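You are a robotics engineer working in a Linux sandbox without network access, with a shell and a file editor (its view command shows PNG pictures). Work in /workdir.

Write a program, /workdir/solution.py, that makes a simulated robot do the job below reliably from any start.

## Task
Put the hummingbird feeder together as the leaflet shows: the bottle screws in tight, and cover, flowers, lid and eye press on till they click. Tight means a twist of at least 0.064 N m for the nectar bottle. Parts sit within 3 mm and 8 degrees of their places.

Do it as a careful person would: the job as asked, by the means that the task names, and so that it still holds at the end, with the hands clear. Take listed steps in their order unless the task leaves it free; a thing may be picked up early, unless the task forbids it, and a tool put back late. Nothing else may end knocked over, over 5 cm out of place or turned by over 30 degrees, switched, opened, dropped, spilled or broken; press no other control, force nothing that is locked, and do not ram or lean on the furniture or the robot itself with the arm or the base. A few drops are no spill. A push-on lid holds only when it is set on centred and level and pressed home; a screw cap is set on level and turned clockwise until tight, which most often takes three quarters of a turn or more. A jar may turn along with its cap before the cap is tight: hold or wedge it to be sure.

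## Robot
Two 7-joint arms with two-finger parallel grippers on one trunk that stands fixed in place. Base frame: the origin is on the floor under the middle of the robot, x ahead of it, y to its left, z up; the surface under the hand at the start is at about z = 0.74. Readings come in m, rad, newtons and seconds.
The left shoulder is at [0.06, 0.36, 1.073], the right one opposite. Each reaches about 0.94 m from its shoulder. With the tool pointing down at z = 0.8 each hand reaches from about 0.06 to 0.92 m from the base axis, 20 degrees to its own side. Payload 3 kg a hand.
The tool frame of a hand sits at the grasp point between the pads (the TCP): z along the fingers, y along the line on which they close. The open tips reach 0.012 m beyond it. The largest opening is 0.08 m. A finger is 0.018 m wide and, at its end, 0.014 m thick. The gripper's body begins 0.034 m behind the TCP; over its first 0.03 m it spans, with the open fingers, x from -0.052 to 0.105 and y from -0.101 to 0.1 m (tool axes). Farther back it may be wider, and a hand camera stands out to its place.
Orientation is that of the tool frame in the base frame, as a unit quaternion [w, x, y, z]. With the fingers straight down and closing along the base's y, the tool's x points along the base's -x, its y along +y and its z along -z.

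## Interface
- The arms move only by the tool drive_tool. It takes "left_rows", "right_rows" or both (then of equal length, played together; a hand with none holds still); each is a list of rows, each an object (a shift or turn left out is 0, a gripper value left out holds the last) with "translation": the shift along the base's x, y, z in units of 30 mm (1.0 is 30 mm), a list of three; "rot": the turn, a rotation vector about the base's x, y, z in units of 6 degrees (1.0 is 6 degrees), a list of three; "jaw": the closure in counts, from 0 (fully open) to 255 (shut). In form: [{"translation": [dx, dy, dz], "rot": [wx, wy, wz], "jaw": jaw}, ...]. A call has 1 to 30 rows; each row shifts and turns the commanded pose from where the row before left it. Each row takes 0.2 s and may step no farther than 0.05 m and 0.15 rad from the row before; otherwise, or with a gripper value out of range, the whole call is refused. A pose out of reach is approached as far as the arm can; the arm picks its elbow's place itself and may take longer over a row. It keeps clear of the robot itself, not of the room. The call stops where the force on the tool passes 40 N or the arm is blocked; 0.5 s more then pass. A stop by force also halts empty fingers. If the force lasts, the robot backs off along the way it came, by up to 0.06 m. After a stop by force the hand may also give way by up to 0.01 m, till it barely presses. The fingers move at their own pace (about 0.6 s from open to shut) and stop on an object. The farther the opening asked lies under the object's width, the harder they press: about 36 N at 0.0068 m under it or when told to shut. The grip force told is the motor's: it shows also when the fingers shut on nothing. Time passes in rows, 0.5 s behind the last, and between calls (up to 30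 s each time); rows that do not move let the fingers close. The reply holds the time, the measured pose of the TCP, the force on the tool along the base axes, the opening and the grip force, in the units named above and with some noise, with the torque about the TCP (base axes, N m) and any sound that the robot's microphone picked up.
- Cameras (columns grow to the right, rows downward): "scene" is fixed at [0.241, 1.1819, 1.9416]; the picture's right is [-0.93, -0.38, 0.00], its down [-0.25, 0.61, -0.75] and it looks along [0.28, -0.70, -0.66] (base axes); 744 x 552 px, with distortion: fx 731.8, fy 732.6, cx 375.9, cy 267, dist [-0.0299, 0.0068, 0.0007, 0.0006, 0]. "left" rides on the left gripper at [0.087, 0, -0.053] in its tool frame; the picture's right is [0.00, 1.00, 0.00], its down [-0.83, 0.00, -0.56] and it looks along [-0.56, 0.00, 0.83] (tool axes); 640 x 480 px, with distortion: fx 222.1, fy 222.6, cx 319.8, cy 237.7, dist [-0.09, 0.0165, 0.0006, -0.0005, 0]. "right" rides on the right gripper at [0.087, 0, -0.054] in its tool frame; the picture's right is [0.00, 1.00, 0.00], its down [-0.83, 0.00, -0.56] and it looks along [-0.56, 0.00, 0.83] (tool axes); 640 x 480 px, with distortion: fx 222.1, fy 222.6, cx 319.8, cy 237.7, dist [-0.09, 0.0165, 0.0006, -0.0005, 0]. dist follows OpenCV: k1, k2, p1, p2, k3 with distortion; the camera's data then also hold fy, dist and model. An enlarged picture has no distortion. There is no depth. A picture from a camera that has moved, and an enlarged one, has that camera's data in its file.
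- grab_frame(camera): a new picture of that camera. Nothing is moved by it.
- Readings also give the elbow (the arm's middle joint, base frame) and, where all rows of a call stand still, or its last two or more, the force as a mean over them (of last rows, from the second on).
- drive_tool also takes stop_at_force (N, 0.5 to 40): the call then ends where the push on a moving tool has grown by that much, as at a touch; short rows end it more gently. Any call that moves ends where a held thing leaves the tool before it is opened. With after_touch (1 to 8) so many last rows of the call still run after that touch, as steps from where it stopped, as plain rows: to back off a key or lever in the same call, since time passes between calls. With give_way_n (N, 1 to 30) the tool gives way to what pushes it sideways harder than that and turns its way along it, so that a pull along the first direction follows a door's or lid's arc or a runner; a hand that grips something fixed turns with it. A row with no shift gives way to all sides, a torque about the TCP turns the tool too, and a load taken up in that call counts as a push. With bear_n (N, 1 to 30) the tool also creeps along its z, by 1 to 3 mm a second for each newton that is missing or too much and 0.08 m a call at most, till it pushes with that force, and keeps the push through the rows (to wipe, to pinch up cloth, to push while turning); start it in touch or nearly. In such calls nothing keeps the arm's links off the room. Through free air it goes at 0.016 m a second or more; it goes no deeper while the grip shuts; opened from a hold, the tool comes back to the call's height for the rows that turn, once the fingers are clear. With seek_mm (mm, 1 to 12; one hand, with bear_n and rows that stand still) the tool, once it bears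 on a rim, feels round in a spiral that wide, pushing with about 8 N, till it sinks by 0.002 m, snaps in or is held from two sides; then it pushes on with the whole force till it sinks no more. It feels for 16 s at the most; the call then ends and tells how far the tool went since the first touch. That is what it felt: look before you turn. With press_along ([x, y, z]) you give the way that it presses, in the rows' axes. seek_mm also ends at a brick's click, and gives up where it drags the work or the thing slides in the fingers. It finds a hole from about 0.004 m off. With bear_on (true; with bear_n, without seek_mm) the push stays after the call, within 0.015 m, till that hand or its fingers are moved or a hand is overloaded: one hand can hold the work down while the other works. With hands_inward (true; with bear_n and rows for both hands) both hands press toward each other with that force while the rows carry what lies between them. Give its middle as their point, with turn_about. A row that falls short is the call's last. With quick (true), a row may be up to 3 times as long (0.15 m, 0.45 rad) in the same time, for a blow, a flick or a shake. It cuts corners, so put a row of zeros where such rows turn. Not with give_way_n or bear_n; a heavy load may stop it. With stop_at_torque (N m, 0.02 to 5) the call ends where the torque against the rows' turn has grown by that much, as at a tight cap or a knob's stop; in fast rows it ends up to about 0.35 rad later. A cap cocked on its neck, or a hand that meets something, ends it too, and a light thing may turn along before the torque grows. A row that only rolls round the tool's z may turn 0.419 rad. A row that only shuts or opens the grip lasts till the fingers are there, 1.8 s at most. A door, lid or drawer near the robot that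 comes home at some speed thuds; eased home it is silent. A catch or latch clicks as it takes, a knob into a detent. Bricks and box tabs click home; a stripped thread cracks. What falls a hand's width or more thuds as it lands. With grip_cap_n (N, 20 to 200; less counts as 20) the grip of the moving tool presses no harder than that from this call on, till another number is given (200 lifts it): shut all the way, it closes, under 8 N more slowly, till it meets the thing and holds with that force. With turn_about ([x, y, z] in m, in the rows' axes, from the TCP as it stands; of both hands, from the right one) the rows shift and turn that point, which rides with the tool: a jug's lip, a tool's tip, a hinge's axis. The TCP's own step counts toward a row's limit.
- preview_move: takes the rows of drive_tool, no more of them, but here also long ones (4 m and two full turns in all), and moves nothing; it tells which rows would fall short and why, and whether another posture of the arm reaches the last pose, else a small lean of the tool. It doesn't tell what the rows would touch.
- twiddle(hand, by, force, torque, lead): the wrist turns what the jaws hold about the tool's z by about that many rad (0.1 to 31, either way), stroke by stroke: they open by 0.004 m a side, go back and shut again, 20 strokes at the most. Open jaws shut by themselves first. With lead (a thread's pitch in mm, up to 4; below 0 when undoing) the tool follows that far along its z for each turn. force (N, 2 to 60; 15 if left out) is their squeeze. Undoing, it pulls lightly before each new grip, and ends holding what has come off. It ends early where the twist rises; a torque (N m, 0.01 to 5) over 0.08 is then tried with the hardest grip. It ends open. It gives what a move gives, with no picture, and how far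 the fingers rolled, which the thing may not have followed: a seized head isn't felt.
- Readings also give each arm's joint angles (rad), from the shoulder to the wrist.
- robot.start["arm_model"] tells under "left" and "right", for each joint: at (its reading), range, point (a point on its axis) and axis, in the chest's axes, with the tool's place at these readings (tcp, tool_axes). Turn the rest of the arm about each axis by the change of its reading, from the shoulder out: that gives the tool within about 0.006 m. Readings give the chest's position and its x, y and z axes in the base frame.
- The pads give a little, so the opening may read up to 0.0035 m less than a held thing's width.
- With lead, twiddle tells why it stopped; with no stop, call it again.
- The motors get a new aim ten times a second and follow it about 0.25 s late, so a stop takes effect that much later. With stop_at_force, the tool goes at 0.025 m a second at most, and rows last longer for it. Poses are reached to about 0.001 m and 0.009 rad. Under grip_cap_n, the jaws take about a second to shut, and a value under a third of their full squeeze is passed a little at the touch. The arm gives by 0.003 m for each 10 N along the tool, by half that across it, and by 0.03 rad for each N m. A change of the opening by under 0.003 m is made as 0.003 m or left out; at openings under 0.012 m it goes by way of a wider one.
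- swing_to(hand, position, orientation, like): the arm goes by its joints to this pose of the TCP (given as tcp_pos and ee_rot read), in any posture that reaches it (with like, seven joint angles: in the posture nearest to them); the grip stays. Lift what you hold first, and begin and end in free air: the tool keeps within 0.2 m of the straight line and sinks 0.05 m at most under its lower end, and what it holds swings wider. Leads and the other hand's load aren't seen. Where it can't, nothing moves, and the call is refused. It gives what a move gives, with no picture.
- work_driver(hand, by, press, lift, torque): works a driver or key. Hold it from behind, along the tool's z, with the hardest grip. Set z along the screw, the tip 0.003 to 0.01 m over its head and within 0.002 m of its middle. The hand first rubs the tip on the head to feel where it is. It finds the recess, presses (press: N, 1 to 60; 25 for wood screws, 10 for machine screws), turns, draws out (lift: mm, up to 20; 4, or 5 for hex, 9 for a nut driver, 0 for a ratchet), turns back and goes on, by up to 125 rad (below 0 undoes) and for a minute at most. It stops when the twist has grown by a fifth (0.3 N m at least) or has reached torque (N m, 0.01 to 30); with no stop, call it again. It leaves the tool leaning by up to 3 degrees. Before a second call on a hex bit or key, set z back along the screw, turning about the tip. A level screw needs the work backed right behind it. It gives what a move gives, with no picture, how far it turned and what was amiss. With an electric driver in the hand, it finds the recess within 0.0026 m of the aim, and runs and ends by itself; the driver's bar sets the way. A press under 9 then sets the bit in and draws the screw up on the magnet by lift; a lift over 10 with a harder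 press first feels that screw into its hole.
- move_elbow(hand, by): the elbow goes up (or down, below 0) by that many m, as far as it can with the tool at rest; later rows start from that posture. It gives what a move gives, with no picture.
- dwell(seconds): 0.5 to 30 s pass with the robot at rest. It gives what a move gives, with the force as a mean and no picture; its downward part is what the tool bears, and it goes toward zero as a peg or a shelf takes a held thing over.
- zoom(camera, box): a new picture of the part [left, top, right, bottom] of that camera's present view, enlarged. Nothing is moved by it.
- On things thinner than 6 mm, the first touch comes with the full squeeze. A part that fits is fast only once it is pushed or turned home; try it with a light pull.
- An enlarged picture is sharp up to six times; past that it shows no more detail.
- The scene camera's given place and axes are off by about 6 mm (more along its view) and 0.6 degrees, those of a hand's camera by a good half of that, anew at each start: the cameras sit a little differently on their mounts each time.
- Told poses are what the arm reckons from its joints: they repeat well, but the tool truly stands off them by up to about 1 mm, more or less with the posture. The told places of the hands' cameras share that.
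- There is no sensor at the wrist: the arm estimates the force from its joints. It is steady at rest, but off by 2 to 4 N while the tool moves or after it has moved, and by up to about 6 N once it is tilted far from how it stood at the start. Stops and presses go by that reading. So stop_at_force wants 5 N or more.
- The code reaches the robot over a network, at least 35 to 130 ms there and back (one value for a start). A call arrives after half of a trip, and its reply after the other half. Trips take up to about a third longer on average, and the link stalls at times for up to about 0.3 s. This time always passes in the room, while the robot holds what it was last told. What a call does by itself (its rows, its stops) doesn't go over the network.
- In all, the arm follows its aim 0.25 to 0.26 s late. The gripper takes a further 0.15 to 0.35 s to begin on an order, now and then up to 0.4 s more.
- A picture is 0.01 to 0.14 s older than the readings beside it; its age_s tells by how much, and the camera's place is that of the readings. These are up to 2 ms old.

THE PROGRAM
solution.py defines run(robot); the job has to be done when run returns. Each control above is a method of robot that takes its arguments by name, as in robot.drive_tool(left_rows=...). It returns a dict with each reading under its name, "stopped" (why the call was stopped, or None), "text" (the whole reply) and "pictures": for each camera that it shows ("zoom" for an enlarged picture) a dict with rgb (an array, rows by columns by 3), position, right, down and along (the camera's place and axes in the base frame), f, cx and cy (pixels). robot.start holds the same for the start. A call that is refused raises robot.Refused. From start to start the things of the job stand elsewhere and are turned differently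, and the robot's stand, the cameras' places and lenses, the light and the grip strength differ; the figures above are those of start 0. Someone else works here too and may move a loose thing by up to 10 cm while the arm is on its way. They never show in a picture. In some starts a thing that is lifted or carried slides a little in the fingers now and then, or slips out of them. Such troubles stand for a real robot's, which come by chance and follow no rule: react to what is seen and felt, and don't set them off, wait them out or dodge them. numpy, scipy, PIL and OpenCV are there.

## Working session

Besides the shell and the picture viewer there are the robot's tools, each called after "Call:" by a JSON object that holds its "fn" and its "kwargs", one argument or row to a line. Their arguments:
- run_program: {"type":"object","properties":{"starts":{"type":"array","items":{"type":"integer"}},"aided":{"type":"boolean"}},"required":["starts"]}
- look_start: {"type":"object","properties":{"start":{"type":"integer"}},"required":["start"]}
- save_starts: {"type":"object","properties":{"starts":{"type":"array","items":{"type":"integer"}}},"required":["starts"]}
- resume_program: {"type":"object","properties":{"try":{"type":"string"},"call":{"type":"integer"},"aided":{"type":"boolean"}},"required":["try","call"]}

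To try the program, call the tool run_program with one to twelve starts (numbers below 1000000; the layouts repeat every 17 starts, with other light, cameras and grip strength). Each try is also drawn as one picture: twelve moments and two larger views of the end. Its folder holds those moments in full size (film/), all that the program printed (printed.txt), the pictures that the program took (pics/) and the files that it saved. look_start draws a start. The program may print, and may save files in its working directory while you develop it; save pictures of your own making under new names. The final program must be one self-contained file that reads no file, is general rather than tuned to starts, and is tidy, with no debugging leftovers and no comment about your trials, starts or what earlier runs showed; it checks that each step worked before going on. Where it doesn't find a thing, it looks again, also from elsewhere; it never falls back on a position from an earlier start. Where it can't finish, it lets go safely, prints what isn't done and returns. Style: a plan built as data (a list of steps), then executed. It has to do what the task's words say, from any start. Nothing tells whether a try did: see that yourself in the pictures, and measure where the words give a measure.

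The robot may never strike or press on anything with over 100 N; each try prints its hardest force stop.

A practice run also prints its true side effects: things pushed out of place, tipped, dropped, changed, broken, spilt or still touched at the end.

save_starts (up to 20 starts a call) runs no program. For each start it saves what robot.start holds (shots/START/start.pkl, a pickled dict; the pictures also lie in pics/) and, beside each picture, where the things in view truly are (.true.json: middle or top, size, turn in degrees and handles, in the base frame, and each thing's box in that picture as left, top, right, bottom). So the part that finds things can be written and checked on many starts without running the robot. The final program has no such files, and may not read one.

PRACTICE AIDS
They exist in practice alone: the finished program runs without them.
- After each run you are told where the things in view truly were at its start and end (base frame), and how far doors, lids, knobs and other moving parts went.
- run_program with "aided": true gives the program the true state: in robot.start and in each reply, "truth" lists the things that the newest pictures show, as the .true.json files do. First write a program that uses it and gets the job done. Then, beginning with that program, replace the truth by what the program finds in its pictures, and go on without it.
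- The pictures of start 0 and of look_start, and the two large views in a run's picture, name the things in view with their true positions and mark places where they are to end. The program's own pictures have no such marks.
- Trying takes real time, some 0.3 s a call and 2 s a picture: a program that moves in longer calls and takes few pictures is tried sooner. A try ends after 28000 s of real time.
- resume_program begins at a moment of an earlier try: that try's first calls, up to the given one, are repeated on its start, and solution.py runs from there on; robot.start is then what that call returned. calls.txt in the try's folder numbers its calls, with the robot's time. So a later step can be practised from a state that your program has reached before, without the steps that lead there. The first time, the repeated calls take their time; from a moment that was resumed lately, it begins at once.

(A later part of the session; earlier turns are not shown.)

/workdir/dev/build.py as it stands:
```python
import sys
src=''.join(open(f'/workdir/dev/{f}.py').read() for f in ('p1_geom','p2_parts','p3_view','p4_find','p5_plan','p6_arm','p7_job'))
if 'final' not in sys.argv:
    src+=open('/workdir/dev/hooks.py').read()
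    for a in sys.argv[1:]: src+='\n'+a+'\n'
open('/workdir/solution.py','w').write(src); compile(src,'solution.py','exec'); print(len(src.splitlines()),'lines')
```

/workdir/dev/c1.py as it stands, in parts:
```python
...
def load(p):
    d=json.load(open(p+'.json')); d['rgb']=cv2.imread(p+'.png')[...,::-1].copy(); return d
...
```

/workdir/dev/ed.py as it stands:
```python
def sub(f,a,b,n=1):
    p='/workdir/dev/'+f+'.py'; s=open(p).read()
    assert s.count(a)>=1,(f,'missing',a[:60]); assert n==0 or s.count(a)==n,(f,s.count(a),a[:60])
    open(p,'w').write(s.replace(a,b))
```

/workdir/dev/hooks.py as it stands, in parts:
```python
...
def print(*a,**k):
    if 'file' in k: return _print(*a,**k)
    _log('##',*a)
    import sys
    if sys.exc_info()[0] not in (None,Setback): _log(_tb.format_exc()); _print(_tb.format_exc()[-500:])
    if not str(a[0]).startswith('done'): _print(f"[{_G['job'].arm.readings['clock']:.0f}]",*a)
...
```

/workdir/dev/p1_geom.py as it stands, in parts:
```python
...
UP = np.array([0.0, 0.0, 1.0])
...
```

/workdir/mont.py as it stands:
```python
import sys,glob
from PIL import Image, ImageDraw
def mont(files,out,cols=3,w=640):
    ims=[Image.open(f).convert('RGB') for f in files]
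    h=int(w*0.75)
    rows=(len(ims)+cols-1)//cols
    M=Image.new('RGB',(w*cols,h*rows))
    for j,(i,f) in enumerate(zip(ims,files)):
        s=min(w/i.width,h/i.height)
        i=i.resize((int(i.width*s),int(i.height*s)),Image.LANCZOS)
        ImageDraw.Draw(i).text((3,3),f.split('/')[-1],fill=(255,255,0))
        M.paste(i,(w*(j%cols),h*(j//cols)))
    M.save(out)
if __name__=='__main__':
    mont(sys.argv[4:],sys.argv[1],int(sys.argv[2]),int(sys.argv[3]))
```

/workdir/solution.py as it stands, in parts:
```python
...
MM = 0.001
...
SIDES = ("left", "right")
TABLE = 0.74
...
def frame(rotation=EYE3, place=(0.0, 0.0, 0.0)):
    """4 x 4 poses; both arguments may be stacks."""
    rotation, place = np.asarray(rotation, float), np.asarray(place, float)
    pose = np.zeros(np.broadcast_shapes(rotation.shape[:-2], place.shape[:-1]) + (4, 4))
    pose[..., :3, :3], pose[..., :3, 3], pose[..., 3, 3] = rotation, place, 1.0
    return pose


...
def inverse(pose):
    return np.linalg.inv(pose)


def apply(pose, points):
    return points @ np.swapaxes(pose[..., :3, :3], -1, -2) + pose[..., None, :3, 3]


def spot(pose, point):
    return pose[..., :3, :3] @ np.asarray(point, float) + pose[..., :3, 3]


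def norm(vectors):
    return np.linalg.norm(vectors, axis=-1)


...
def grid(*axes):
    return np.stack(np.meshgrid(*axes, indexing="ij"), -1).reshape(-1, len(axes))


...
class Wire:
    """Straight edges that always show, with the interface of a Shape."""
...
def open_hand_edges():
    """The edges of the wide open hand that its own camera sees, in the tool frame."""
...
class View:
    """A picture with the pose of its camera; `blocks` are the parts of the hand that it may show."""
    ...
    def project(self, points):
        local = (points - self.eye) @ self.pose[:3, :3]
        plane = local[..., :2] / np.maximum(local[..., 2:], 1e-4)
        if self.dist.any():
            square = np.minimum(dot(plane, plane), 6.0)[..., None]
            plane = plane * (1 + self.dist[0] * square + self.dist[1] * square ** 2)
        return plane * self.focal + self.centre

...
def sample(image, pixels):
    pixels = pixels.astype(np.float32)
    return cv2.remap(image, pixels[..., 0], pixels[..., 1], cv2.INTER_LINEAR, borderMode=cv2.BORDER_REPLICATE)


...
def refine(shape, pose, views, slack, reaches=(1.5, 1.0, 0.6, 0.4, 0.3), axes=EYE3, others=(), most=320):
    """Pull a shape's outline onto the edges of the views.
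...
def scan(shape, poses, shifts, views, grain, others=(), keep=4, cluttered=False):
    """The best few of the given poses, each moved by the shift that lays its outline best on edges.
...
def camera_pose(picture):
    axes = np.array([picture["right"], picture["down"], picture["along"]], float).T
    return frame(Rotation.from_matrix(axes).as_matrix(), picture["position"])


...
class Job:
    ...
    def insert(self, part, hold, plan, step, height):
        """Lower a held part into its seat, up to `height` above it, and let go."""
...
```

```bash
cd /workdir/dev; cat > c2.py <<'EOF'
import sys,json,glob,pickle,os,time
sys.path.insert(0,'/workdir'); sys.dont_write_bytecode=True
from solution import *
out=[]
for s in sorted(int(x) for x in os.listdir('/workdir/shots')):
    S=pickle.load(open(f'/workdir/shots/{s}/start.pkl','rb'))
    for side in SIDES:
        p=S['pictures'][side]; w,*q=S[f'{side}_ee_rot']; tool=frame(Rotation.from_quat([*q,w]).as_matrix(),S[f'{side}_tcp_pos'])
        mount=inverse(tool)@camera_pose(p); v=[View(p,mount)]; edges=Wire(open_hand_edges(),mount[:3,3])
        steps=np.arange(-14,15)*1.5*MM; t=time.time()
        M=[refine(edges,f,v,(3,3,3,.2,.2,.2),(2,1.5,1,.7,.5,.4)) for f in scan(edges,[np.eye(4)],grid(steps,steps,steps),v,1.5*MM,keep=8)]
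        m=max(M,key=lambda m:m.support); d=(spot(m.pose,mount[:3,3])-mount[:3,3])*1000
        wrong=max([x.support for x in M if norm(spot(x.pose,mount[:3,3])-spot(m.pose,mount[:3,3]))>1*MM]+[0])
        rgb=p['rgb']; T=v[0].project(apply(inverse(tool),grid(np.arange(.55,.9,.01),np.arange(-.4,.5,.01),[TABLE]))); T=T[((T>0)&(T<[639,380])).all(1)]
        col=np.median(sample(rgb,T[None])[0],0); g=rgb.astype(np.float32)[...,1]
        noise=np.median(np.abs(g-cv2.GaussianBlur(g,(0,0),1.5))[200:300]); sharp=np.percentile(np.abs(cv2.Laplacian(cv2.GaussianBlur(g,(0,0),.6),-1)),99.5)/np.percentile(np.abs(cv2.Laplacian(cv2.GaussianBlur(g,(0,0),2),-1)),99.5)
        out.append((s,side=='right',*d,norm(d),m.support,wrong,col.mean(),np.log(col[0]/col[1]),np.log(col[1]/col[2]),noise,sharp,(rgb.min(2)>250).mean(),p['f'],time.time()-t))
A=np.array(out); np.save('/tmp/cams.npy',A)
for i,n in enumerate('dx dy dz |d| sup wrong bright r/g g/b noise sharp clipped f t'.split(),2):
    o=np.argsort(A[:,i]); print(f'{n:8}',f'mean {A[:,i].mean():.2f} sd {A[:,i].std():.2f} low',[f"{int(A[j,0])}{'LR'[int(A[j,1])]}:{A[j,i]:.2f}" for j in o[:3]],'high',[f"{int(A[j,0])}{'LR'[int(A[j,1])]}:{A[j,i]:.2f}" for j in o[::-1][:4]])
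EOF
python c2.py
```

```text
dx       mean -0.58 sd 3.01 low ['265R:-9.02', '212L:-8.55', '209R:-8.27'] high ['5R:6.89', '112R:6.81', '216L:6.69', '227L:5.44']
dy       mean -0.13 sd 2.17 low ['265R:-6.70', '219L:-5.19', '243R:-4.92'] high ['9R:6.16', '4R:5.37', '218L:5.27', '211R:4.62']
dz       mean -0.51 sd 3.92 low ['216L:-13.99', '279L:-13.23', '264R:-11.43'] high ['224L:9.29', '13R:8.61', '1L:8.51', '284R:7.42']
|d|      mean 4.86 sd 2.48 low ['279R:0.87', '209L:1.26', '203R:1.44'] high ['216L:15.52', '279L:14.27', '112R:13.72', '264R:12.85']
sup      mean 0.81 sd 0.04 low ['4R:0.68', '217R:0.70', '294R:0.72'] high ['293R:0.90', '212L:0.90', '242R:0.89', '293L:0.89']
wrong    mean 0.50 sd 0.06 low ['258L:0.35', '264R:0.37', '269L:0.37'] high ['233R:0.66', '287R:0.66', '265R:0.65', '221R:0.64']
bright   mean 134.63 sd 19.79 low ['242L:96.00', '276R:97.33', '259R:97.67'] high ['209R:192.67', '279R:184.00', '286L:182.00', '286R:181.33']
r/g      mean 0.07 sd 0.05 low ['210R:-0.04', '263L:-0.02', '286L:-0.02'] high ['221L:0.21', '273R:0.20', '248R:0.19', '200R:0.18']
g/b      mean -0.01 sd 0.04 low ['210R:-0.13', '247L:-0.13', '210L:-0.12'] high ['200R:0.11', '298L:0.09', '296L:0.09', '296R:0.08']
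noise    mean 1.16 sd 0.36 low ['1R:0.64', '231R:0.64', '276R:0.65'] high ['245L:1.93', '296R:1.93', '294L:1.92', '239L:1.91']
sharp    mean 5.00 sd 1.10 low ['219R:3.08', '273L:3.09', '2L:3.17'] high ['2R:7.91', '232L:7.78', '254L:7.77', '5R:7.61']
clipped  mean 0.00 sd 0.00 low ['0L:0.00', '0R:0.00', '1R:0.00'] high ['214R:0.03', '12L:0.02', '240L:0.01', '265L:0.01']
f        mean 222.10 sd 0.00 low ['0L:222.10', '0R:222.10', '1L:222.10'] high ['298R:222.10', '298L:222.10', '297R:222.10', '297L:222.10']
t        mean 0.68 sd 0.10 low ['285L:0.56', '284R:0.57', '286L:0.57'] high ['0L:0.97', '250R:0.95', '279R:0.92', '273R:0.91']
```

```bash
cd /workdir/dev; python build.py
```

```text
2283 lines
```

Call:
{"fn": "run_program", "kwargs": {
  "starts": [112,216,279,264,265,209]
}}

```text
start 112: the program ran to its end; ended at 628 s after 455 calls; force stops 0; side effects: none; picture: runs/046_start112/film.png
truly, at the start (base frame, m): feeder basin middle [0.74, 0.058, 0.754], turned -116.0 degrees; float valve middle [0.618, 0.228, 0.751], turned -26.0 degrees; feeder cover middle [0.796, 0.295, 0.757], turned 72.0 degrees; feeder flower middle [0.55, -0.331, 0.752], turned 13.0 degrees; feeder flower middle [0.73, -0.376, 0.752], turned -101.0 degrees; feeder flower middle [0.608, -0.405, 0.752], turned 175.0 degrees; feeder flower middle [0.565, 0.1, 0.752], turned 112.0 degrees; feeder flower middle [0.563, -0.219, 0.752], turned 167.0 degrees; nectar bottle middle [0.84, -0.324, 0.766], turned -149.0 degrees; bottle lid middle [0.562, -0.044, 0.751], turned -120.0 degrees; hanging eye middle [0.609, -0.137, 0.747], turned -8.0 degrees; parts board middle [0.67, -0.24, 0.751], turned -95.0 degrees; parts board middle [0.82, -0.225, 0.751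], turned -90.0 degrees
truly, at the end (base frame, m): feeder basin middle [0.678, 0.032, 0.754], turned 166.0 degrees; float valve middle [0.678, 0.032, 0.755], turned -89.0 degrees; feeder cover middle [0.678, 0.032, 0.777], turned 21.0 degrees; feeder flower middle [0.637, 0.043, 0.775], turned -33.0 degrees; feeder flower middle [0.655, -0.004, 0.775], turned -105.0 degrees; feeder flower middle [0.705, -0.001, 0.775], turned 111.0 degrees; feeder flower middle [0.718, 0.048, 0.775], turned 39.0 degrees; feeder flower middle [0.676, 0.075, 0.775], turned 112.0 degrees; nectar bottle middle [0.678, 0.032, 0.836], turned 93.0 degrees; bottle lid middle [0.678, 0.032, 0.898], turned -102.0 degrees; hanging eye middle [0.678, 0.032, 0.925], turned -15.0 degrees; parts board middle [0.67, -0.24, 0.751], turned -95.0 degrees; parts board middle [0.82, -0.225, 0.751], turned -90.0 degrees
MB 635 real 772 cpu 116 sim 627.5

start 216: the program ran to its end; ended at 788 s after 515 calls; force stops 0; side effects: none; picture: runs/046_start216/film.png
truly, at the start (base frame, m): feeder basin middle [0.838, 0.201, 0.754], turned 58.0 degrees; float valve middle [0.828, 0.405, 0.751], turned 21.0 degrees; feeder cover middle [0.632, 0.239, 0.757], turned 173.0 degrees; feeder flower middle [0.605, -0.041, 0.752], turned 27.0 degrees; feeder flower middle [0.685, 0.096, 0.752], turned -146.0 degrees; feeder flower middle [0.714, -0.194, 0.752], turned -167.0 degrees; feeder flower middle [0.614, 0.046, 0.752], turned -163.0 degrees; feeder flower middle [0.651, -0.18, 0.752], turned 146.0 degrees; nectar bottle middle [0.908, -0.184, 0.766], turned -13.0 degrees; bottle lid middle [0.692, 0.449, 0.751], turned -73.0 degrees; hanging eye middle [0.802, 0.057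, 0.747], turned -163.0 degrees; parts board middle [0.72, -0.055, 0.751], turned -90.0 degrees
truly, at the end (base frame, m): feeder basin middle [0.659, -0.303, 0.754], turned -7.0 degrees; float valve middle [0.659, -0.303, 0.755], turned -2.0 degrees; feeder cover middle [0.659, -0.303, 0.777], turned -3.0 degrees; feeder flower middle [0.675, -0.263, 0.775], turned 15.0 degrees; feeder flower middle [0.623, -0.327, 0.775], turned 87.0 degrees; feeder flower middle [0.67, -0.345, 0.775], turned 88.0 degrees; feeder flower middle [0.626, -0.276, 0.775], turned 87.0 degrees; feeder flower middle [0.702, -0.306, 0.775], turned 87.0 degrees; nectar bottle middle [0.659, -0.303, 0.836], turned -138.0 degrees; bottle lid middle [0.659, -0.303, 0.898], turned 176.0 degrees; hanging eye middle [0.659, -0.303, 0.925], turned -40.0 degrees
MB 632 real 1132 cpu 326 sim 788.5

start 279: the program ran to its end; ended at 657 s after 481 calls; force stops 0; side effects: none; picture: runs/046_start279/film.png
truly, at the start (base frame, m): feeder basin middle [0.728, 0.246, 0.754], turned -2.0 degrees; float valve middle [0.636, 0.103, 0.751], turned 18.0 degrees; feeder cover middle [0.784, 0.429, 0.757], turned 17.0 degrees; feeder flower middle [0.744, -0.047, 0.752], turned -149.0 degrees; feeder flower middle [0.579, -0.141, 0.752], turned 21.0 degrees; feeder flower middle [0.657, -0.219, 0.75], turned 70.0 degrees; feeder flower middle [0.562, 0.032, 0.752], turned -52.0 degrees; feeder flower middle [0.586, 0.141, 0.752], turned 122.0 degrees; nectar bottle middle [0.802, -0.105, 0.766], turned 0.0 degrees; bottle lid middle [0.593, 0.479, 0.751], turned -23.0 degrees; hanging eye middle [0.83, 0.067, 0.747], turned 109.0 degrees; parts board middle [0.67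, -0.055, 0.751], turned -90.0 degrees; parts board middle [0.82, -0.025, 0.751], turned -90.0 degrees
truly, at the end (base frame, m): feeder basin middle [0.73, 0.245, 0.754], turned -44.0 degrees; float valve middle [0.73, 0.244, 0.755], turned -10.0 degrees; feeder cover middle [0.73, 0.245, 0.777], turned -44.0 degrees; feeder flower middle [0.711, 0.206, 0.775], turned -97.0 degrees; feeder flower middle [0.687, 0.251, 0.775], turned -26.0 degrees; feeder flower middle [0.76, 0.215, 0.775], turned 118.0 degrees; feeder flower middle [0.722, 0.287, 0.775], turned -97.0 degrees; feeder flower middle [0.768, 0.265, 0.775], turned 47.0 degrees; nectar bottle middle [0.73, 0.245, 0.836], turned 37.0 degrees; bottle lid middle [0.73, 0.245, 0.898], turned -76.0 degrees; hanging eye middle [0.73, 0.245, 0.925], turned 168.0 degrees
MB 635 real 827 cpu 129 sim 657.0

start 264: the program ran to its end; ended at 691 s after 492 calls; force stops 0; side effects: none; picture: runs/046_start264/film.png
truly, at the start (base frame, m): feeder basin middle [0.833, 0.069, 0.754], turned 163.0 degrees; float valve middle [0.667, 0.04, 0.751], turned 99.0 degrees; feeder cover middle [0.846, 0.3, 0.757], turned 144.0 degrees; feeder flower middle [0.553, -0.103, 0.752], turned -27.0 degrees; feeder flower middle [0.638, 0.229, 0.752], turned -114.0 degrees; feeder flower middle [0.569, 0.116, 0.752], turned 148.0 degrees; feeder flower middle [0.755, -0.254, 0.752], turned 44.0 degrees; feeder flower middle [0.652, 0.115, 0.752], turned -106.0 degrees; nectar bottle middle [0.563, -0.003, 0.766], turned 12.0 degrees; bottle lid middle [0.666, 0.296, 0.751], turned -96.0 degrees; hanging eye middle [0.572, -0.231, 0.747], turned 42.0 degrees; parts board middle [0.67,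 -0.155, 0.751], turned -90.0 degrees; parts board middle [0.82, -0.125, 0.751], turned -90.0 degrees
truly, at the end (base frame, m): feeder basin middle [0.727, 0.426, 0.754], turned 35.0 degrees; float valve middle [0.727, 0.426, 0.755], turned 17.0 degrees; feeder cover middle [0.727, 0.426, 0.777], turned 178.0 degrees; feeder flower middle [0.684, 0.427, 0.775], turned 53.0 degrees; feeder flower middle [0.761, 0.399, 0.775], turned -93.0 degrees; feeder flower middle [0.715, 0.467, 0.775], turned 125.0 degrees; feeder flower middle [0.713, 0.385, 0.775], turned 54.0 degrees; feeder flower middle [0.762, 0.45, 0.775], turned -164.0 degrees; nectar bottle middle [0.727, 0.426, 0.836], turned 53.0 degrees; bottle lid middle [0.727, 0.426, 0.898], turned -80.0 degrees; hanging eye middle [0.727, 0.426, 0.925], turned 34.0 degrees
MB 635 real 847 cpu 127 sim 690.7

start 265: the program ran to its end; ended at 774 s after 522 calls; force stops 0; side effects: none; picture: runs/046_start265/film.png
truly, at the start (base frame, m): feeder basin middle [0.74, 0.058, 0.754], turned -116.0 degrees; float valve middle [0.618, 0.228, 0.751], turned -26.0 degrees; feeder cover middle [0.796, 0.295, 0.757], turned 72.0 degrees; feeder flower middle [0.55, -0.331, 0.752], turned 13.0 degrees; feeder flower middle [0.73, -0.376, 0.752], turned -101.0 degrees; feeder flower middle [0.608, -0.405, 0.752], turned 175.0 degrees; feeder flower middle [0.565, 0.1, 0.752], turned 112.0 degrees; feeder flower middle [0.563, -0.219, 0.752], turned 167.0 degrees; nectar bottle middle [0.84, -0.324, 0.766], turned -149.0 degrees; bottle lid middle [0.562, -0.044, 0.751], turned -120.0 degrees; hanging eye middle [0.609, -0.137, 0.747], turned -8.0 degrees; parts board middle [0.67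, -0.24, 0.751], turned -95.0 degrees; parts board middle [0.82, -0.225, 0.751], turned -90.0 degrees
truly, at the end (base frame, m): feeder basin middle [0.677, 0.038, 0.754], turned 167.0 degrees; float valve middle [0.678, 0.038, 0.755], turned -86.0 degrees; feeder cover middle [0.677, 0.038, 0.777], turned 28.0 degrees; feeder flower middle [0.635, 0.044, 0.775], turned -27.0 degrees; feeder flower middle [0.658, 0.0, 0.775], turned -99.0 degrees; feeder flower middle [0.708, 0.008, 0.775], turned -99.0 degrees; feeder flower middle [0.715, 0.058, 0.775], turned 46.0 degrees; feeder flower middle [0.67, 0.081, 0.775], turned 118.0 degrees; nectar bottle middle [0.677, 0.038, 0.836], turned -79.0 degrees; bottle lid middle [0.677, 0.038, 0.898], turned -102.0 degrees; hanging eye middle [0.677, 0.038, 0.925], turned -175.0 degrees; parts board middle [0.67, -0.24, 0.751], turned -95.0 degrees
[430] setback: the bottle slipped out of the fingers
MB 635 real 925 cpu 153 sim 773.4

start 209: the program ran to its end; ended at 876 s after 588 calls; force stops 0; side effects: none; picture: runs/046_start209/film.png
truly, at the start (base frame, m): feeder basin middle [0.785, 0.071, 0.754], turned -114.0 degrees; float valve middle [0.891, 0.3, 0.751], turned 109.0 degrees; feeder cover middle [0.795, 0.383, 0.757], turned 92.0 degrees; feeder flower middle [0.579, 0.237, 0.752], turned 40.0 degrees; feeder flower middle [0.614, 0.037, 0.752], turned 120.0 degrees; feeder flower middle [0.515, -0.252, 0.752], turned -118.0 degrees; feeder flower middle [0.554, 0.067, 0.752], turned 32.0 degrees; feeder flower middle [0.566, -0.003, 0.752], turned 153.0 degrees; nectar bottle middle [0.76, -0.314, 0.765], turned -117.0 degrees; bottle lid middle [0.635, 0.375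, 0.751], turned -61.0 degrees; hanging eye middle [0.7, -0.286, 0.747], turned -86.0 degrees; parts board middle [0.635, -0.172, 0.751], turned -92.0 degrees; parts board middle [0.82, -0.125, 0.751], turned -90.0 degrees
truly, at the end (base frame, m): feeder basin middle [0.672, 0.145, 0.754], turned 134.0 degrees; float valve middle [0.671, 0.145, 0.755], turned 172.0 degrees; feeder cover middle [0.672, 0.145, 0.777], turned -9.0 degrees; feeder flower middle [0.714, 0.138, 0.775], turned -62.0 degrees; feeder flower middle [0.678, 0.103, 0.775], turned 81.0 degrees; feeder flower middle [0.633, 0.126, 0.775], turned 155.0 degrees; feeder flower middle [0.691, 0.183, 0.775], turned 11.0 degrees; feeder flower middle [0.641, 0.175, 0.775], turned 81.0 degrees; nectar bottle middle [0.672, 0.145, 0.836], turned -141.0 degrees; bottle lid middle [0.672, 0.145, 0.898], turned -88.0 degrees; hanging eye middle [0.672, 0.145, 0.925], turned 58.0 degrees
[356] setback: the flower does not go in
MB 633 real 1229 cpu 311 sim 876.0
```

```bash
cd /workdir; grep -h "missing\|calibrated.*False" runs/046_start*/log.txt | cut -c1-120; echo; ./lg 046_start209 270 357 170
```

```text
[ 271.9]    feel short=1.0 (-0.2 -0.3 1.0) F (-2.3 0.6 0.5)
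[ 277.0]    #36 locate cover n=13 sup=0.76 d=(-0.9 -0.5 -0.1) at=(0.6714 0.1476 0.7765) tilt=0.1 yaw=-32
[ 281.6]    settle left (-0.3 0.8 0.4) 0.13
[ 283.2]    feel short=1.2 (0.4 -0.4 1.1) F (0.9 -1.3 4.4)
[ 284.8]    ! drive_tool left  heard snap p (0.6564 0.1871 0.7987) F (-2.2 -0.2 11.4) gap 0.0
[ 285.5]    push 8N/2@99.6 11N/2@98.7 4N/1@98.8 clicked True
[ 286.4]    #37 locate cover n=13 sup=0.79 d=(-0.1 0.2 0.2) at=(0.6712 0.1478 0.7768) tilt=0.0 yaw=-32
[ 286.4]    #38 locate flower n=9 sup=0.84 d=(0.7 -0.1 -0.4) at=(0.6560 0.1877 0.7748) tilt=0.2 yaw=113
[ 286.4] ## done: press flower 3 into the cover
[ 293.3] take flower at (0.567 -0.002 0.752) tilt 0 right score 8.8 tilts (0 -0) w=0.023 goal (0.628 0.145 0.763) 0
[ 298.4]    #39 locate flower n=1 sup=0.79 d=(-2.1 -1.3 -0.3) at=(0.5651 -0.0036 0.7517) tilt=0.1 yaw=-9
[ 298.4]    #40 locate flower n=58 sup=0.79 d=(9.9 -1.3 -11.1) at=(0.5651 -0.0036 0.7518) tilt=0.1 yaw=-9
[ 303.4]    feel short=0.6 (-0.1 0.3 -0.5) F (-0.6 1.2 0.6)
[ 304.6]    hold (0.3 -0.0 26.8) gap 0.0226
[ 308.0]    #41 held sup=0.63 d=(0.3 -0.1 0.2) rot=(0.2 -0.3 17.1)
[ 308.0]    #42 locate cover n=13 sup=0.70 d=(-0.2 -1.0 -0.4) at=(0.6711 0.1467 0.7762) tilt=0.3 yaw=-33
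[ 311.1]    #43 held sup=0.73 d=(-0.1 0.1 0.1) rot=(-0.2 0.1 0.4)
[ 311.1]    #44 locate cover n=13 sup=0.66 d=(-0.1 0.3 -0.4) at=(0.6712 0.1470 0.7762) tilt=0.3 yaw=-33
[ 313.9]    feel short=2.5 (-0.1 0.8 2.4) F (-1.7 0.4 4.4)
[ 316.2]    settle left (0.3 1.0 2.6) 0.32
[ 317.4]    ! drive_tool right the force on the tool changed by as much as w heard None p (0.6284 0.1451 0.8058) F (-1.5 1.6 2.5) gap 0.0226
[ 319.0]    ! drive_tool right the force on the tool changed by as much as w heard None p (0.6285 0.1446 0.8061) F (-1.4 1.4 2.5) gap 0.0226
[ 319.0]    feel short=16.5 (-0.0 -0.8 16.5) F (-1.4 1.4 2.5)
[ 319.8]    #45 held sup=0.70 d=(0.1 0.1 -0.1) rot=(0.0 -0.1 0.1)
[ 319.8]    #46 locate cover n=13 sup=0.65 d=(0.1 -0.3 -0.3) at=(0.6714 0.1467 0.7763) tilt=0.3 yaw=-33
[ 322.6]    feel short=2.8 (0.4 1.3 2.5) F (-0.3 0.7 4.9)
[ 325.0]    settle left (0.2 0.8 2.5) 0.16
[ 326.1]    ! drive_tool right the force on the tool changed by as much as w heard None p (0.6292 0.1459 0.8057) F (-0.8 1.3 2.0) gap 0.0226
[ 327.6]    ! drive_tool right the force on the tool changed by as much as w heard None p (0.6300 0.1467 0.8057) F (-0.9 1.1 1.8) gap 0.0226
[ 327.6]    feel short=16.2 (1.1 1.6 16.1) F (-0.9 1.1 1.8)
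[ 328.4]    #47 held sup=0.74 d=(-0.0 -0.0 0.1) rot=(-0.0 0.1 -0.1)
[ 328.4]    #48 locate cover n=13 sup=0.64 d=(-0.4 -0.3 -0.5) at=(0.6712 0.1464 0.7760) tilt=0.2 yaw=-33
[ 331.6]    ! drive_tool right the force on the tool changed by as much as w heard None p (0.6284 0.1454 0.8057) F (-1.1 1.0 1.3) gap 0.0226
[ 332.6]    feel short=2.8 (0.5 0.1 2.7) F (-1.3 1.0 5.6)
[ 334.9]    settle left (0.8 0.4 2.6) 0.22
[ 336.1]    ! drive_tool right the force on the tool changed by as much as w heard None p (0.6290 0.1448 0.8059) F (-1.1 2.9 2.8) gap 0.0226
[ 337.6]    ! drive_tool right the force on the tool changed by as much as w heard None p (0.6278 0.1439 0.8059) F (-1.4 1.9 1.0) gap 0.0226
[ 337.6]    feel short=16.5 (-0.8 -0.8 16.4) F (-1.4 1.9 1.0)
[ 338.4]    #49 held sup=0.71 d=(-0.0 -0.0 0.0) rot=(0.0 -0.1 -0.1)
[ 338.4]    #50 locate cover n=13 sup=0.66 d=(-0.3 0.3 -0.5) at=(0.6711 0.1467 0.7761) tilt=0.3 yaw=-33
[ 341.3]    feel short=2.8 (0.5 0.2 2.8) F (0.2 0.0 3.7)
[ 343.6]    settle left (0.5 0.9 2.7) 0.63
[ 344.8]    ! drive_tool right the force on the tool changed by as much as w heard None p (0.6285 0.1452 0.8060) F (-0.5 1.4 1.0) gap 0.0226
[ 346.4]    ! drive_tool right the force on the tool changed by as much as w heard None p (0.6281 0.1444 0.8059) F (-1.0 1.6 2.1) gap 0.0226
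[ 346.4]    feel short=16.4 (-0.4 -0.6 16.4) F (-1.0 1.6 2.1)
[ 351.4]    feel short=0.7 (0.5 -0.2 0.5) F (0.0 0.7 3.5)
[ 355.5] ## setback: the flower does not go in
```

```bash
cd /workdir/dev; cat > /tmp/e.py <<'EOF'
from ed import sub
sub('p6_arm','''        match = max((refine(edges, first, views, (3, 3, 3, 0.2, 0.2, 0.2), (2, 1.5, 1, 0.7, 0.5, 0.4))
                     for first in scan(edges, [np.eye(4)], grid(steps, steps, steps), views, 1.5 * MM, keep=8)),
                    key=lambda match: match.support)
''','''        firsts = scan(edges, frame(place=steps[:, None] * UP), grid(steps, steps, [0]), views, 1.5 * MM, keep=8)
        match = max((refine(edges, first, views, (3, 3, 3, 0.2, 0.2, 0.2), (2, 1.5, 1, 0.7, 0.5, 0.4))
                     for first in firsts), key=lambda match: match.support)
''')
EOF
PYTHONPATH=. python /tmp/e.py; python build.py final; cp /tmp/cams.npy /tmp/cams0.npy; sed -i 's/scan(edges,\[np.eye(4)\],grid(steps,steps,steps)/scan(edges,frame(place=steps[:,None]*UP),grid(steps,steps,[0])/' c2.py; python c2.py | grep "^sup\|^|d\|^t "; python -c "
import numpy as np
a,b=np.load('/tmp/cams0.npy'),np.load('/tmp/cams.npy'); d=np.linalg.norm(a[:,2:5]-b[:,2:5],axis=1); print(np.sort(d)[-5:], np.sort(b[:,6]-a[:,6])[:4])"
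```

```text
2113 lines
|d|      mean 4.86 sd 2.48 low ['279R:0.88', '209L:1.26', '203R:1.44'] high ['216L:15.52', '279L:14.31', '112R:13.71', '264R:12.85']
sup      mean 0.81 sd 0.04 low ['4R:0.68', '217R:0.70', '294R:0.71'] high ['293R:0.90', '212L:0.90', '242R:0.89', '275R:0.89']
t        mean 0.66 sd 0.04 low ['276L:0.57', '276R:0.57', '277L:0.57'] high ['8L:0.74', '228R:0.74', '12L:0.73', '4L:0.73']
[0.06134512 0.06296101 0.07943286 0.10780061 0.15695595] [-0.0037681  -0.00286933 -0.00283739 -0.00268792]
```

```bash
cd /workdir; ./lg 046_start209 356 520 170 | grep -v "settle\|feel"; python mont.py /tmp/a.png 3 420 runs/046_start209/o0{39,41,43,44,49,50}.jpg
```

```text
[ 358.2] survey
[ 407.6]   found [('basin', '(0.672 0.148)', 0, 0.74), ('flower', '(0.708 0.124)', 0, 0.69), ('flower', '(0.705 0.175)', 0, 0.85), ('flower', '(0.656 0.188)', 0, 0.72), (
[ 407.6]   truth []
[ 441.1] take flower at (0.566 -0.003 0.751) tilt 0 right score 8.8 tilts (-0 0) w=0.023 goal (0.629 0.145 0.762) 0
[ 446.1]    #51 locate flower n=1 sup=0.78 d=(-1.9 -0.4 -0.4) at=(0.5646 -0.0037 0.7516) tilt=0.1 yaw=47
[ 446.1]    #52 locate flower n=58 sup=0.78 d=(10.1 -0.4 -11.3) at=(0.5646 -0.0037 0.7516) tilt=0.1 yaw=47
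[ 452.3]    hold (0.3 0.0 27.1) gap 0.0226
[ 455.7]    #53 held sup=0.65 d=(0.4 0.2 -0.3) rot=(-0.1 -0.3 0.3)
[ 455.7]    #54 locate cover n=13 sup=0.66 d=(-0.3 -0.2 -0.3) at=(0.6714 0.1473 0.7763) tilt=0.3 yaw=-33
[ 470.2]    #55 locate cover n=13 sup=0.66 d=(0.0 -0.1 -0.0) at=(0.6715 0.1473 0.7765) tilt=0.1 yaw=-33
[ 476.9]    ! drive_tool right  heard snap p (0.6293 0.1455 0.7987) F (-2.8 -0.1 8.5) gap 0.0
[ 477.6]    push 6N/1@99.7 8N/3@98.7 2N/1@98.8 clicked True
[ 478.6]    #56 locate cover n=13 sup=0.66 d=(-0.1 0.2 -0.1) at=(0.6714 0.1475 0.7765) tilt=0.2 yaw=-34
[ 478.6]    #57 locate flower n=9 sup=0.88 d=(0.1 -0.3 0.5) at=(0.6285 0.1454 0.7754) tilt=0.2 yaw=-177
[ 478.6] ## done: press flower 4 into the cover
[ 491.9] take flower at (0.514 -0.252 0.752) tilt 179 left score 8.7 tilts (53 -22) w=0.008 goal (0.668 -0.002 0.756) 104
[ 498.5]    #58 locate flower n=1 sup=0.84 d=(1.1 0.5 -0.4) at=(0.5152 -0.2519 0.7516) tilt=179.8 yaw=-172
[ 498.5]    #59 locate flower n=58 sup=0.84 d=(13.2 0.6 12.7) at=(0.5152 -0.2519 0.7516) tilt=179.9 yaw=-172
[ 506.9]    hold (-0.6 0.0 5.9) gap 0.0067
[ 515.7]    ! drive_tool left the force on the tool changed by as much as w heard None p (0.6708 0.0006 0.7611) F (0.1 -0.6 3.0) gap 0.0067
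```

View /tmp/a.png

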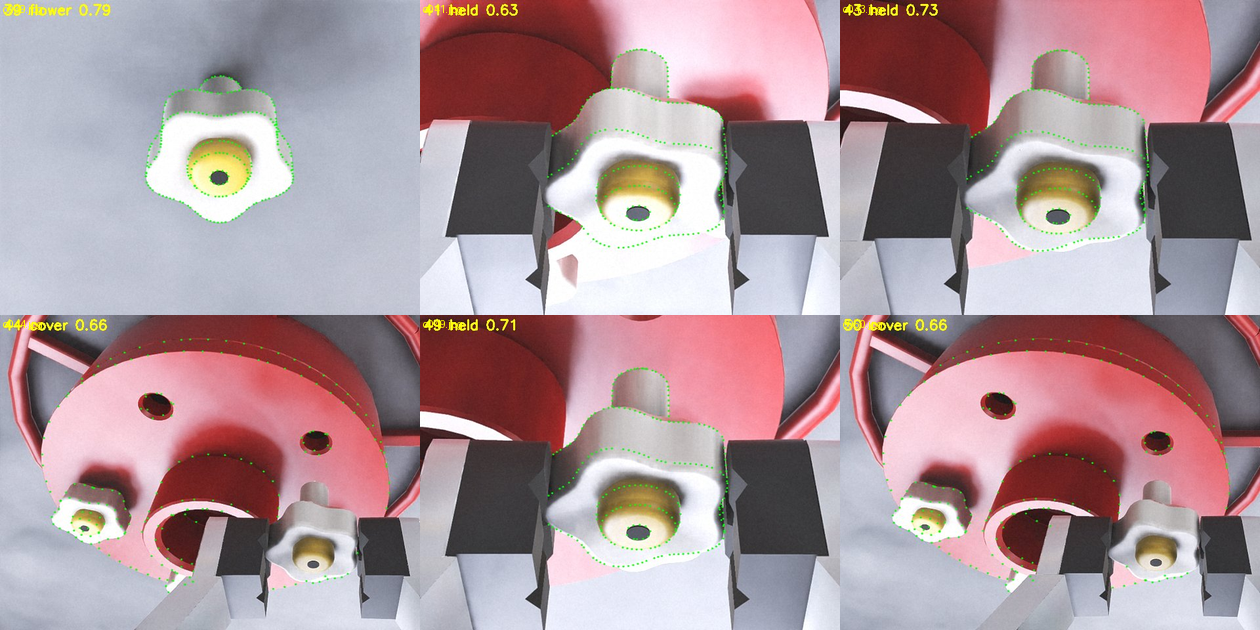

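```bash
cd /workdir/dev; cp p*.py bak3/; python build.py
```

```text
2283 lines
```

Call:
{"fn": "run_program", "kwargs": {
  "starts": [242,221,210,200,273,296]
}}

```text
start 242: the program ran to its end; ended at 686 s after 478 calls; force stops 0; side effects: none; picture: runs/047_start242/film.png
truly, at the start (base frame, m): feeder basin middle [0.699, 0.156, 0.754], turned -94.0 degrees; float valve middle [0.614, 0.415, 0.751], turned 0.0 degrees; feeder cover middle [0.768, 0.411, 0.757], turned 99.0 degrees; feeder flower middle [0.637, 0.025, 0.752], turned 7.0 degrees; feeder flower middle [0.584, -0.212, 0.752], turned -128.0 degrees; feeder flower middle [0.824, 0.042, 0.752], turned -161.0 degrees; feeder flower middle [0.57, -0.097, 0.752], turned 90.0 degrees; feeder flower middle [0.825, -0.235, 0.752], turned -44.0 degrees; nectar bottle middle [0.876, 0.14, 0.766], turned 97.0 degrees; bottle lid middle [0.558, 0.285, 0.751], turned 91.0 degrees; hanging eye middle [0.542, -0.033, 0.747], turned 28.0 degrees; parts board middle [0.67, -0.105, 0.751], turned -90.0 degrees; parts board middle [0.82, -0.075, 0.751], turned -90.0 degrees
truly, at the end (base frame, m): feeder basin middle [0.588, 0.142, 0.754], turned -162.0 degrees; float valve middle [0.588, 0.142, 0.755], turned -91.0 degrees; feeder cover middle [0.588, 0.142, 0.777], turned 53.0 degrees; feeder flower middle [0.629, 0.128, 0.775], turned -73.0 degrees; feeder flower middle [0.547, 0.129, 0.775], turned -145.0 degrees; feeder flower middle [0.563, 0.177, 0.775], turned -72.0 degrees; feeder flower middle [0.613, 0.176, 0.775], turned 69.0 degrees; feeder flower middle [0.587, 0.099, 0.775], turned -145.0 degrees; nectar bottle middle [0.588, 0.142, 0.836], turned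 63.0 degrees; bottle lid middle [0.588, 0.142, 0.898], turned 46.0 degrees; hanging eye middle [0.588, 0.142, 0.925], turned 61.0 degrees
MB 362 real 851 cpu 124 sim 685.6

start 221: the program ran to its end; ended at 816 s after 544 calls; force stops 0; side effects: none; picture: runs/047_start221/film.png
truly, at the start (base frame, m): feeder basin middle [0.74, 0.09, 0.754], turned -90.0 degrees; float valve middle [0.874, 0.33, 0.751], turned -119.0 degrees; feeder cover middle [0.736, 0.262, 0.757], turned -174.0 degrees; feeder flower middle [0.546, -0.083, 0.752], turned 72.0 degrees; feeder flower middle [0.769, -0.175, 0.752], turned 87.0 degrees; feeder flower middle [0.617, 0.002, 0.752], turned 42.0 degrees; feeder flower middle [0.869, -0.028, 0.752], turned 28.0 degrees; feeder flower middle [0.802, -0.207, 0.752], turned 61.0 degrees; nectar bottle middle [0.758, -0.346, 0.766], turned -48.0 degrees; bottle lid middle [0.57, 0.353, 0.751], turned 38.0 degrees; hanging eye middle [0.681, -0.05, 0.747], turned -111.0 degrees; parts board middle [0.651, -0.146, 0.751], turned -100.0 degrees
truly, at the end (base frame, m): feeder basin middle [0.59, 0.122, 0.754], turned -168.0 degrees; float valve middle [0.59, 0.123, 0.755], turned -63.0 degrees; feeder cover middle [0.59, 0.122, 0.777], turned 120.0 degrees; feeder flower middle [0.618, 0.154, 0.775], turned 67.0 degrees; feeder flower middle [0.585, 0.08, 0.775], turned 139.0 degrees; feeder flower middle [0.629, 0.105, 0.775], turned -9.0 degrees; feeder flower middle [0.568, 0.16, 0.775], turned -78.0 degrees; feeder flower middle [0.548, 0.114, 0.775], turned 68.0 degrees; nectar bottle middle [0.59, 0.122, 0.836], turned -105.0 degrees; bottle lid middle [0.59, 0.122, 0.898], turned -30.0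 degrees; hanging eye middle [0.59, 0.122, 0.925], turned 39.0 degrees
[132] setback: the cover slipped out of the fingers
MB 381 real 1061 cpu 213 sim 815.7

start 210: the program ran to its end; ended at 1121 s after 820 calls; force stops 0; side effects: none; picture: runs/047_start210/film.png
truly, at the start (base frame, m): feeder basin middle [0.825, 0.103, 0.754], turned 94.0 degrees; float valve middle [0.549, 0.096, 0.751], turned -175.0 degrees; feeder cover middle [0.844, 0.309, 0.757], turned -178.0 degrees; feeder flower middle [0.631, 0.035, 0.752], turned -147.0 degrees; feeder flower middle [0.68, -0.005, 0.752], turned -5.0 degrees; feeder flower middle [0.578, -0.13, 0.752], turned 106.0 degrees; feeder flower middle [0.591, 0.098, 0.752], turned 170.0 degrees; feeder flower middle [0.646, -0.291, 0.752], turned -21.0 degrees; nectar bottle middle [0.817, -0.27, 0.766], turned -5.0 degrees; bottle lid middle [0.716, 0.359, 0.751], turned 120.0 degrees; hanging eye middle [0.6, -0.025, 0.747], turned 131.0 degrees; parts board middle [0.67, -0.155, 0.751], turned -90.0 degrees; parts board middle [0.82, -0.125, 0.751], turned -90.0 degrees
truly, at the end (base frame, m): feeder basin middle [0.589, 0.218, 0.754], turned -92.0 degrees; float valve middle [0.588, 0.219, 0.755], turned 146.0 degrees; feeder cover middle [0.589, 0.218, 0.777], turned -164.0 degrees; feeder flower middle [0.63, 0.204, 0.775], turned -145.0 degrees; feeder flower middle [0.548, 0.206, 0.775], turned 141.0 degrees; feeder flower middle [0.615, 0.252, 0.775], turned 70.0 degrees; feeder flower middle [0.588, 0.175, 0.775], turned 143.0 degrees; feeder flower middle [0.565, 0.254, 0.775], turned -1.0 degrees; nectar bottle middle [0.589, 0.218, 0.836], turned 130.0 degrees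; bottle lid middle [0.589, 0.218, 0.898], turned 104.0 degrees; hanging eye middle [0.589, 0.218, 0.925], turned 14.0 degrees
[253] setback: the flower slipped out of the fingers
[586] setback: the bottle does not go in
[734] setback: the bottle does not go in
[990] setback: the hanging eye slipped out of the fingers
MB 373 real 1376 cpu 202 sim 1121.3

start 200: the program ran to its end; ended at 910 s after 619 calls; force stops 0; side effects: none; picture: runs/047_start200/film.png
truly, at the start (base frame, m): feeder basin middle [0.738, 0.154, 0.754], turned -92.0 degrees; float valve middle [0.599, 0.175, 0.751], turned 174.0 degrees; feeder cover middle [0.72, 0.339, 0.757], turned -172.0 degrees; feeder flower middle [0.821, -0.168, 0.752], turned -165.0 degrees; feeder flower middle [0.58, 0.095, 0.752], turned 117.0 degrees; feeder flower middle [0.774, 0.02, 0.752], turned -27.0 degrees; feeder flower middle [0.625, 0.028, 0.752], turned 2.0 degrees; feeder flower middle [0.568, -0.024, 0.752], turned -145.0 degrees; nectar bottle middle [0.885, 0.103, 0.766], turned -105.0 degrees; bottle lid middle [0.739, 0.486, 0.751], turned 88.0 degrees; hanging eye middle [0.724, 0.012, 0.747], turned -57.0 degrees; parts board middle [0.67, -0.105, 0.751], turned -90.0 degrees; parts board middle [0.82, -0.075, 0.751], turned -90.0 degrees
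truly, at the end (base frame, m): feeder basin middle [0.74, 0.15, 0.754], turned -139.0 degrees; float valve middle [0.74, 0.151, 0.755], turned 127.0 degrees; feeder cover middle [0.74, 0.15, 0.777], turned 144.0 degrees; feeder flower middle [0.705, 0.125, 0.775], turned 167.0 degrees; feeder flower middle [0.754, 0.191, 0.775], turned 91.0 degrees; feeder flower middle [0.783, 0.15, 0.775], turned 18.0 degrees; feeder flower middle [0.706, 0.176, 0.775], turned 19.0 degrees; feeder flower middle [0.753, 0.109, 0.775], turned 18.0 degrees; nectar bottle middle [0.74, 0.15, 0.836], turned -140.0 degrees; bottle lid middle [0.74, 0.15, 0.898], turned 79.0 degrees; hanging eye middle [0.74, 0.15, 0.925], turned 63.0 degrees
[268] setback: the flower is not where it was
MB 421 real 1338 cpu 382 sim 910.5

start 273: the program ran to its end; ended at 736 s after 516 calls; force stops 0; side effects: none; picture: runs/047_start273/film.png
truly, at the start (base frame, m): feeder basin middle [0.767, -0.004, 0.754], turned -89.0 degrees; float valve middle [0.608, 0.242, 0.751], turned -70.0 degrees; feeder cover middle [0.774, 0.233, 0.757], turned -5.0 degrees; feeder flower middle [0.757, -0.241, 0.752], turned -13.0 degrees; feeder flower middle [0.633, -0.025, 0.752], turned 101.0 degrees; feeder flower middle [0.626, -0.432, 0.75], turned 173.0 degrees; feeder flower middle [0.828, 0.128, 0.752], turned 137.0 degrees; feeder flower middle [0.555, -0.046, 0.752], turned 129.0 degrees; nectar bottle middle [0.855, -0.079, 0.766], turned 100.0 degrees; bottle lid middle [0.578, 0.093, 0.751], turned -34.0 degrees; hanging eye middle [0.859, -0.314, 0.747], turned -70.0 degrees; parts board middle [0.632, -0.278, 0.751], turned -91.0 degrees
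truly, at the end (base frame, m): feeder basin middle [0.704, 0.07, 0.754], turned -142.0 degrees; float valve middle [0.704, 0.07, 0.755], turned -167.0 degrees; feeder cover middle [0.704, 0.07, 0.777], turned -70.0 degrees; feeder flower middle [0.67, 0.044, 0.775], turned -52.0 degrees; feeder flower middle [0.716, 0.111, 0.775], turned 92.0 degrees; feeder flower middle [0.719, 0.029, 0.775], turned 22.0 degrees; feeder flower middle [0.747, 0.071, 0.775], turned 19.0 degrees; feeder flower middle [0.668, 0.094, 0.775], turned 92.0 degrees; nectar bottle middle [0.704, 0.07, 0.836], turned -48.0 degrees; bottle lid middle [0.704, 0.07, 0.898], turned -70.0 degrees; hanging eye middle [0.704, 0.07, 0.925], turned -176.0 degrees; parts board middle [0.632, -0.278, 0.751], turned -91.0 degrees
MB 365 real 1146 cpu 274 sim 735.8

start 296: the program ran to its end; ended at 687 s after 484 calls; force stops 0; side effects: none; picture: runs/047_start296/film.png
truly, at the start (base frame, m): feeder basin middle [0.728, 0.246, 0.754], turned -2.0 degrees; float valve middle [0.636, 0.103, 0.751], turned 18.0 degrees; feeder cover middle [0.784, 0.429, 0.757], turned 17.0 degrees; feeder flower middle [0.744, -0.047, 0.752], turned -149.0 degrees; feeder flower middle [0.579, -0.141, 0.752], turned 21.0 degrees; feeder flower middle [0.657, -0.219, 0.75], turned 70.0 degrees; feeder flower middle [0.562, 0.032, 0.752], turned -52.0 degrees; feeder flower middle [0.586, 0.141, 0.752], turned 122.0 degrees; nectar bottle middle [0.802, -0.105, 0.766], turned 0.0 degrees; bottle lid middle [0.593, 0.479, 0.751], turned -23.0 degrees; hanging eye middle [0.83, 0.067, 0.747], turned 109.0 degrees; parts board middle [0.67, -0.055, 0.751], turned -90.0 degrees; parts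 board middle [0.82, -0.025, 0.751], turned -90.0 degrees
truly, at the end (base frame, m): feeder basin middle [0.732, 0.246, 0.754], turned -49.0 degrees; float valve middle [0.732, 0.246, 0.755], turned -19.0 degrees; feeder cover middle [0.732, 0.246, 0.777], turned -53.0 degrees; feeder flower middle [0.758, 0.211, 0.775], turned -34.0 degrees; feeder flower middle [0.691, 0.258, 0.775], turned 37.0 degrees; feeder flower middle [0.708, 0.211, 0.775], turned 36.0 degrees; feeder flower middle [0.732, 0.289, 0.775], turned -107.0 degrees; feeder flower middle [0.773, 0.259, 0.775], turned 37.0 degrees; nectar bottle middle [0.732, 0.246, 0.836], turned 21.0 degrees; bottle lid middle [0.732, 0.246, 0.898], turned -68.0 degrees; hanging eye middle [0.732, 0.246, 0.925], turned 153.0 degrees
MB 363 real 990 cpu 213 sim 687.1
```

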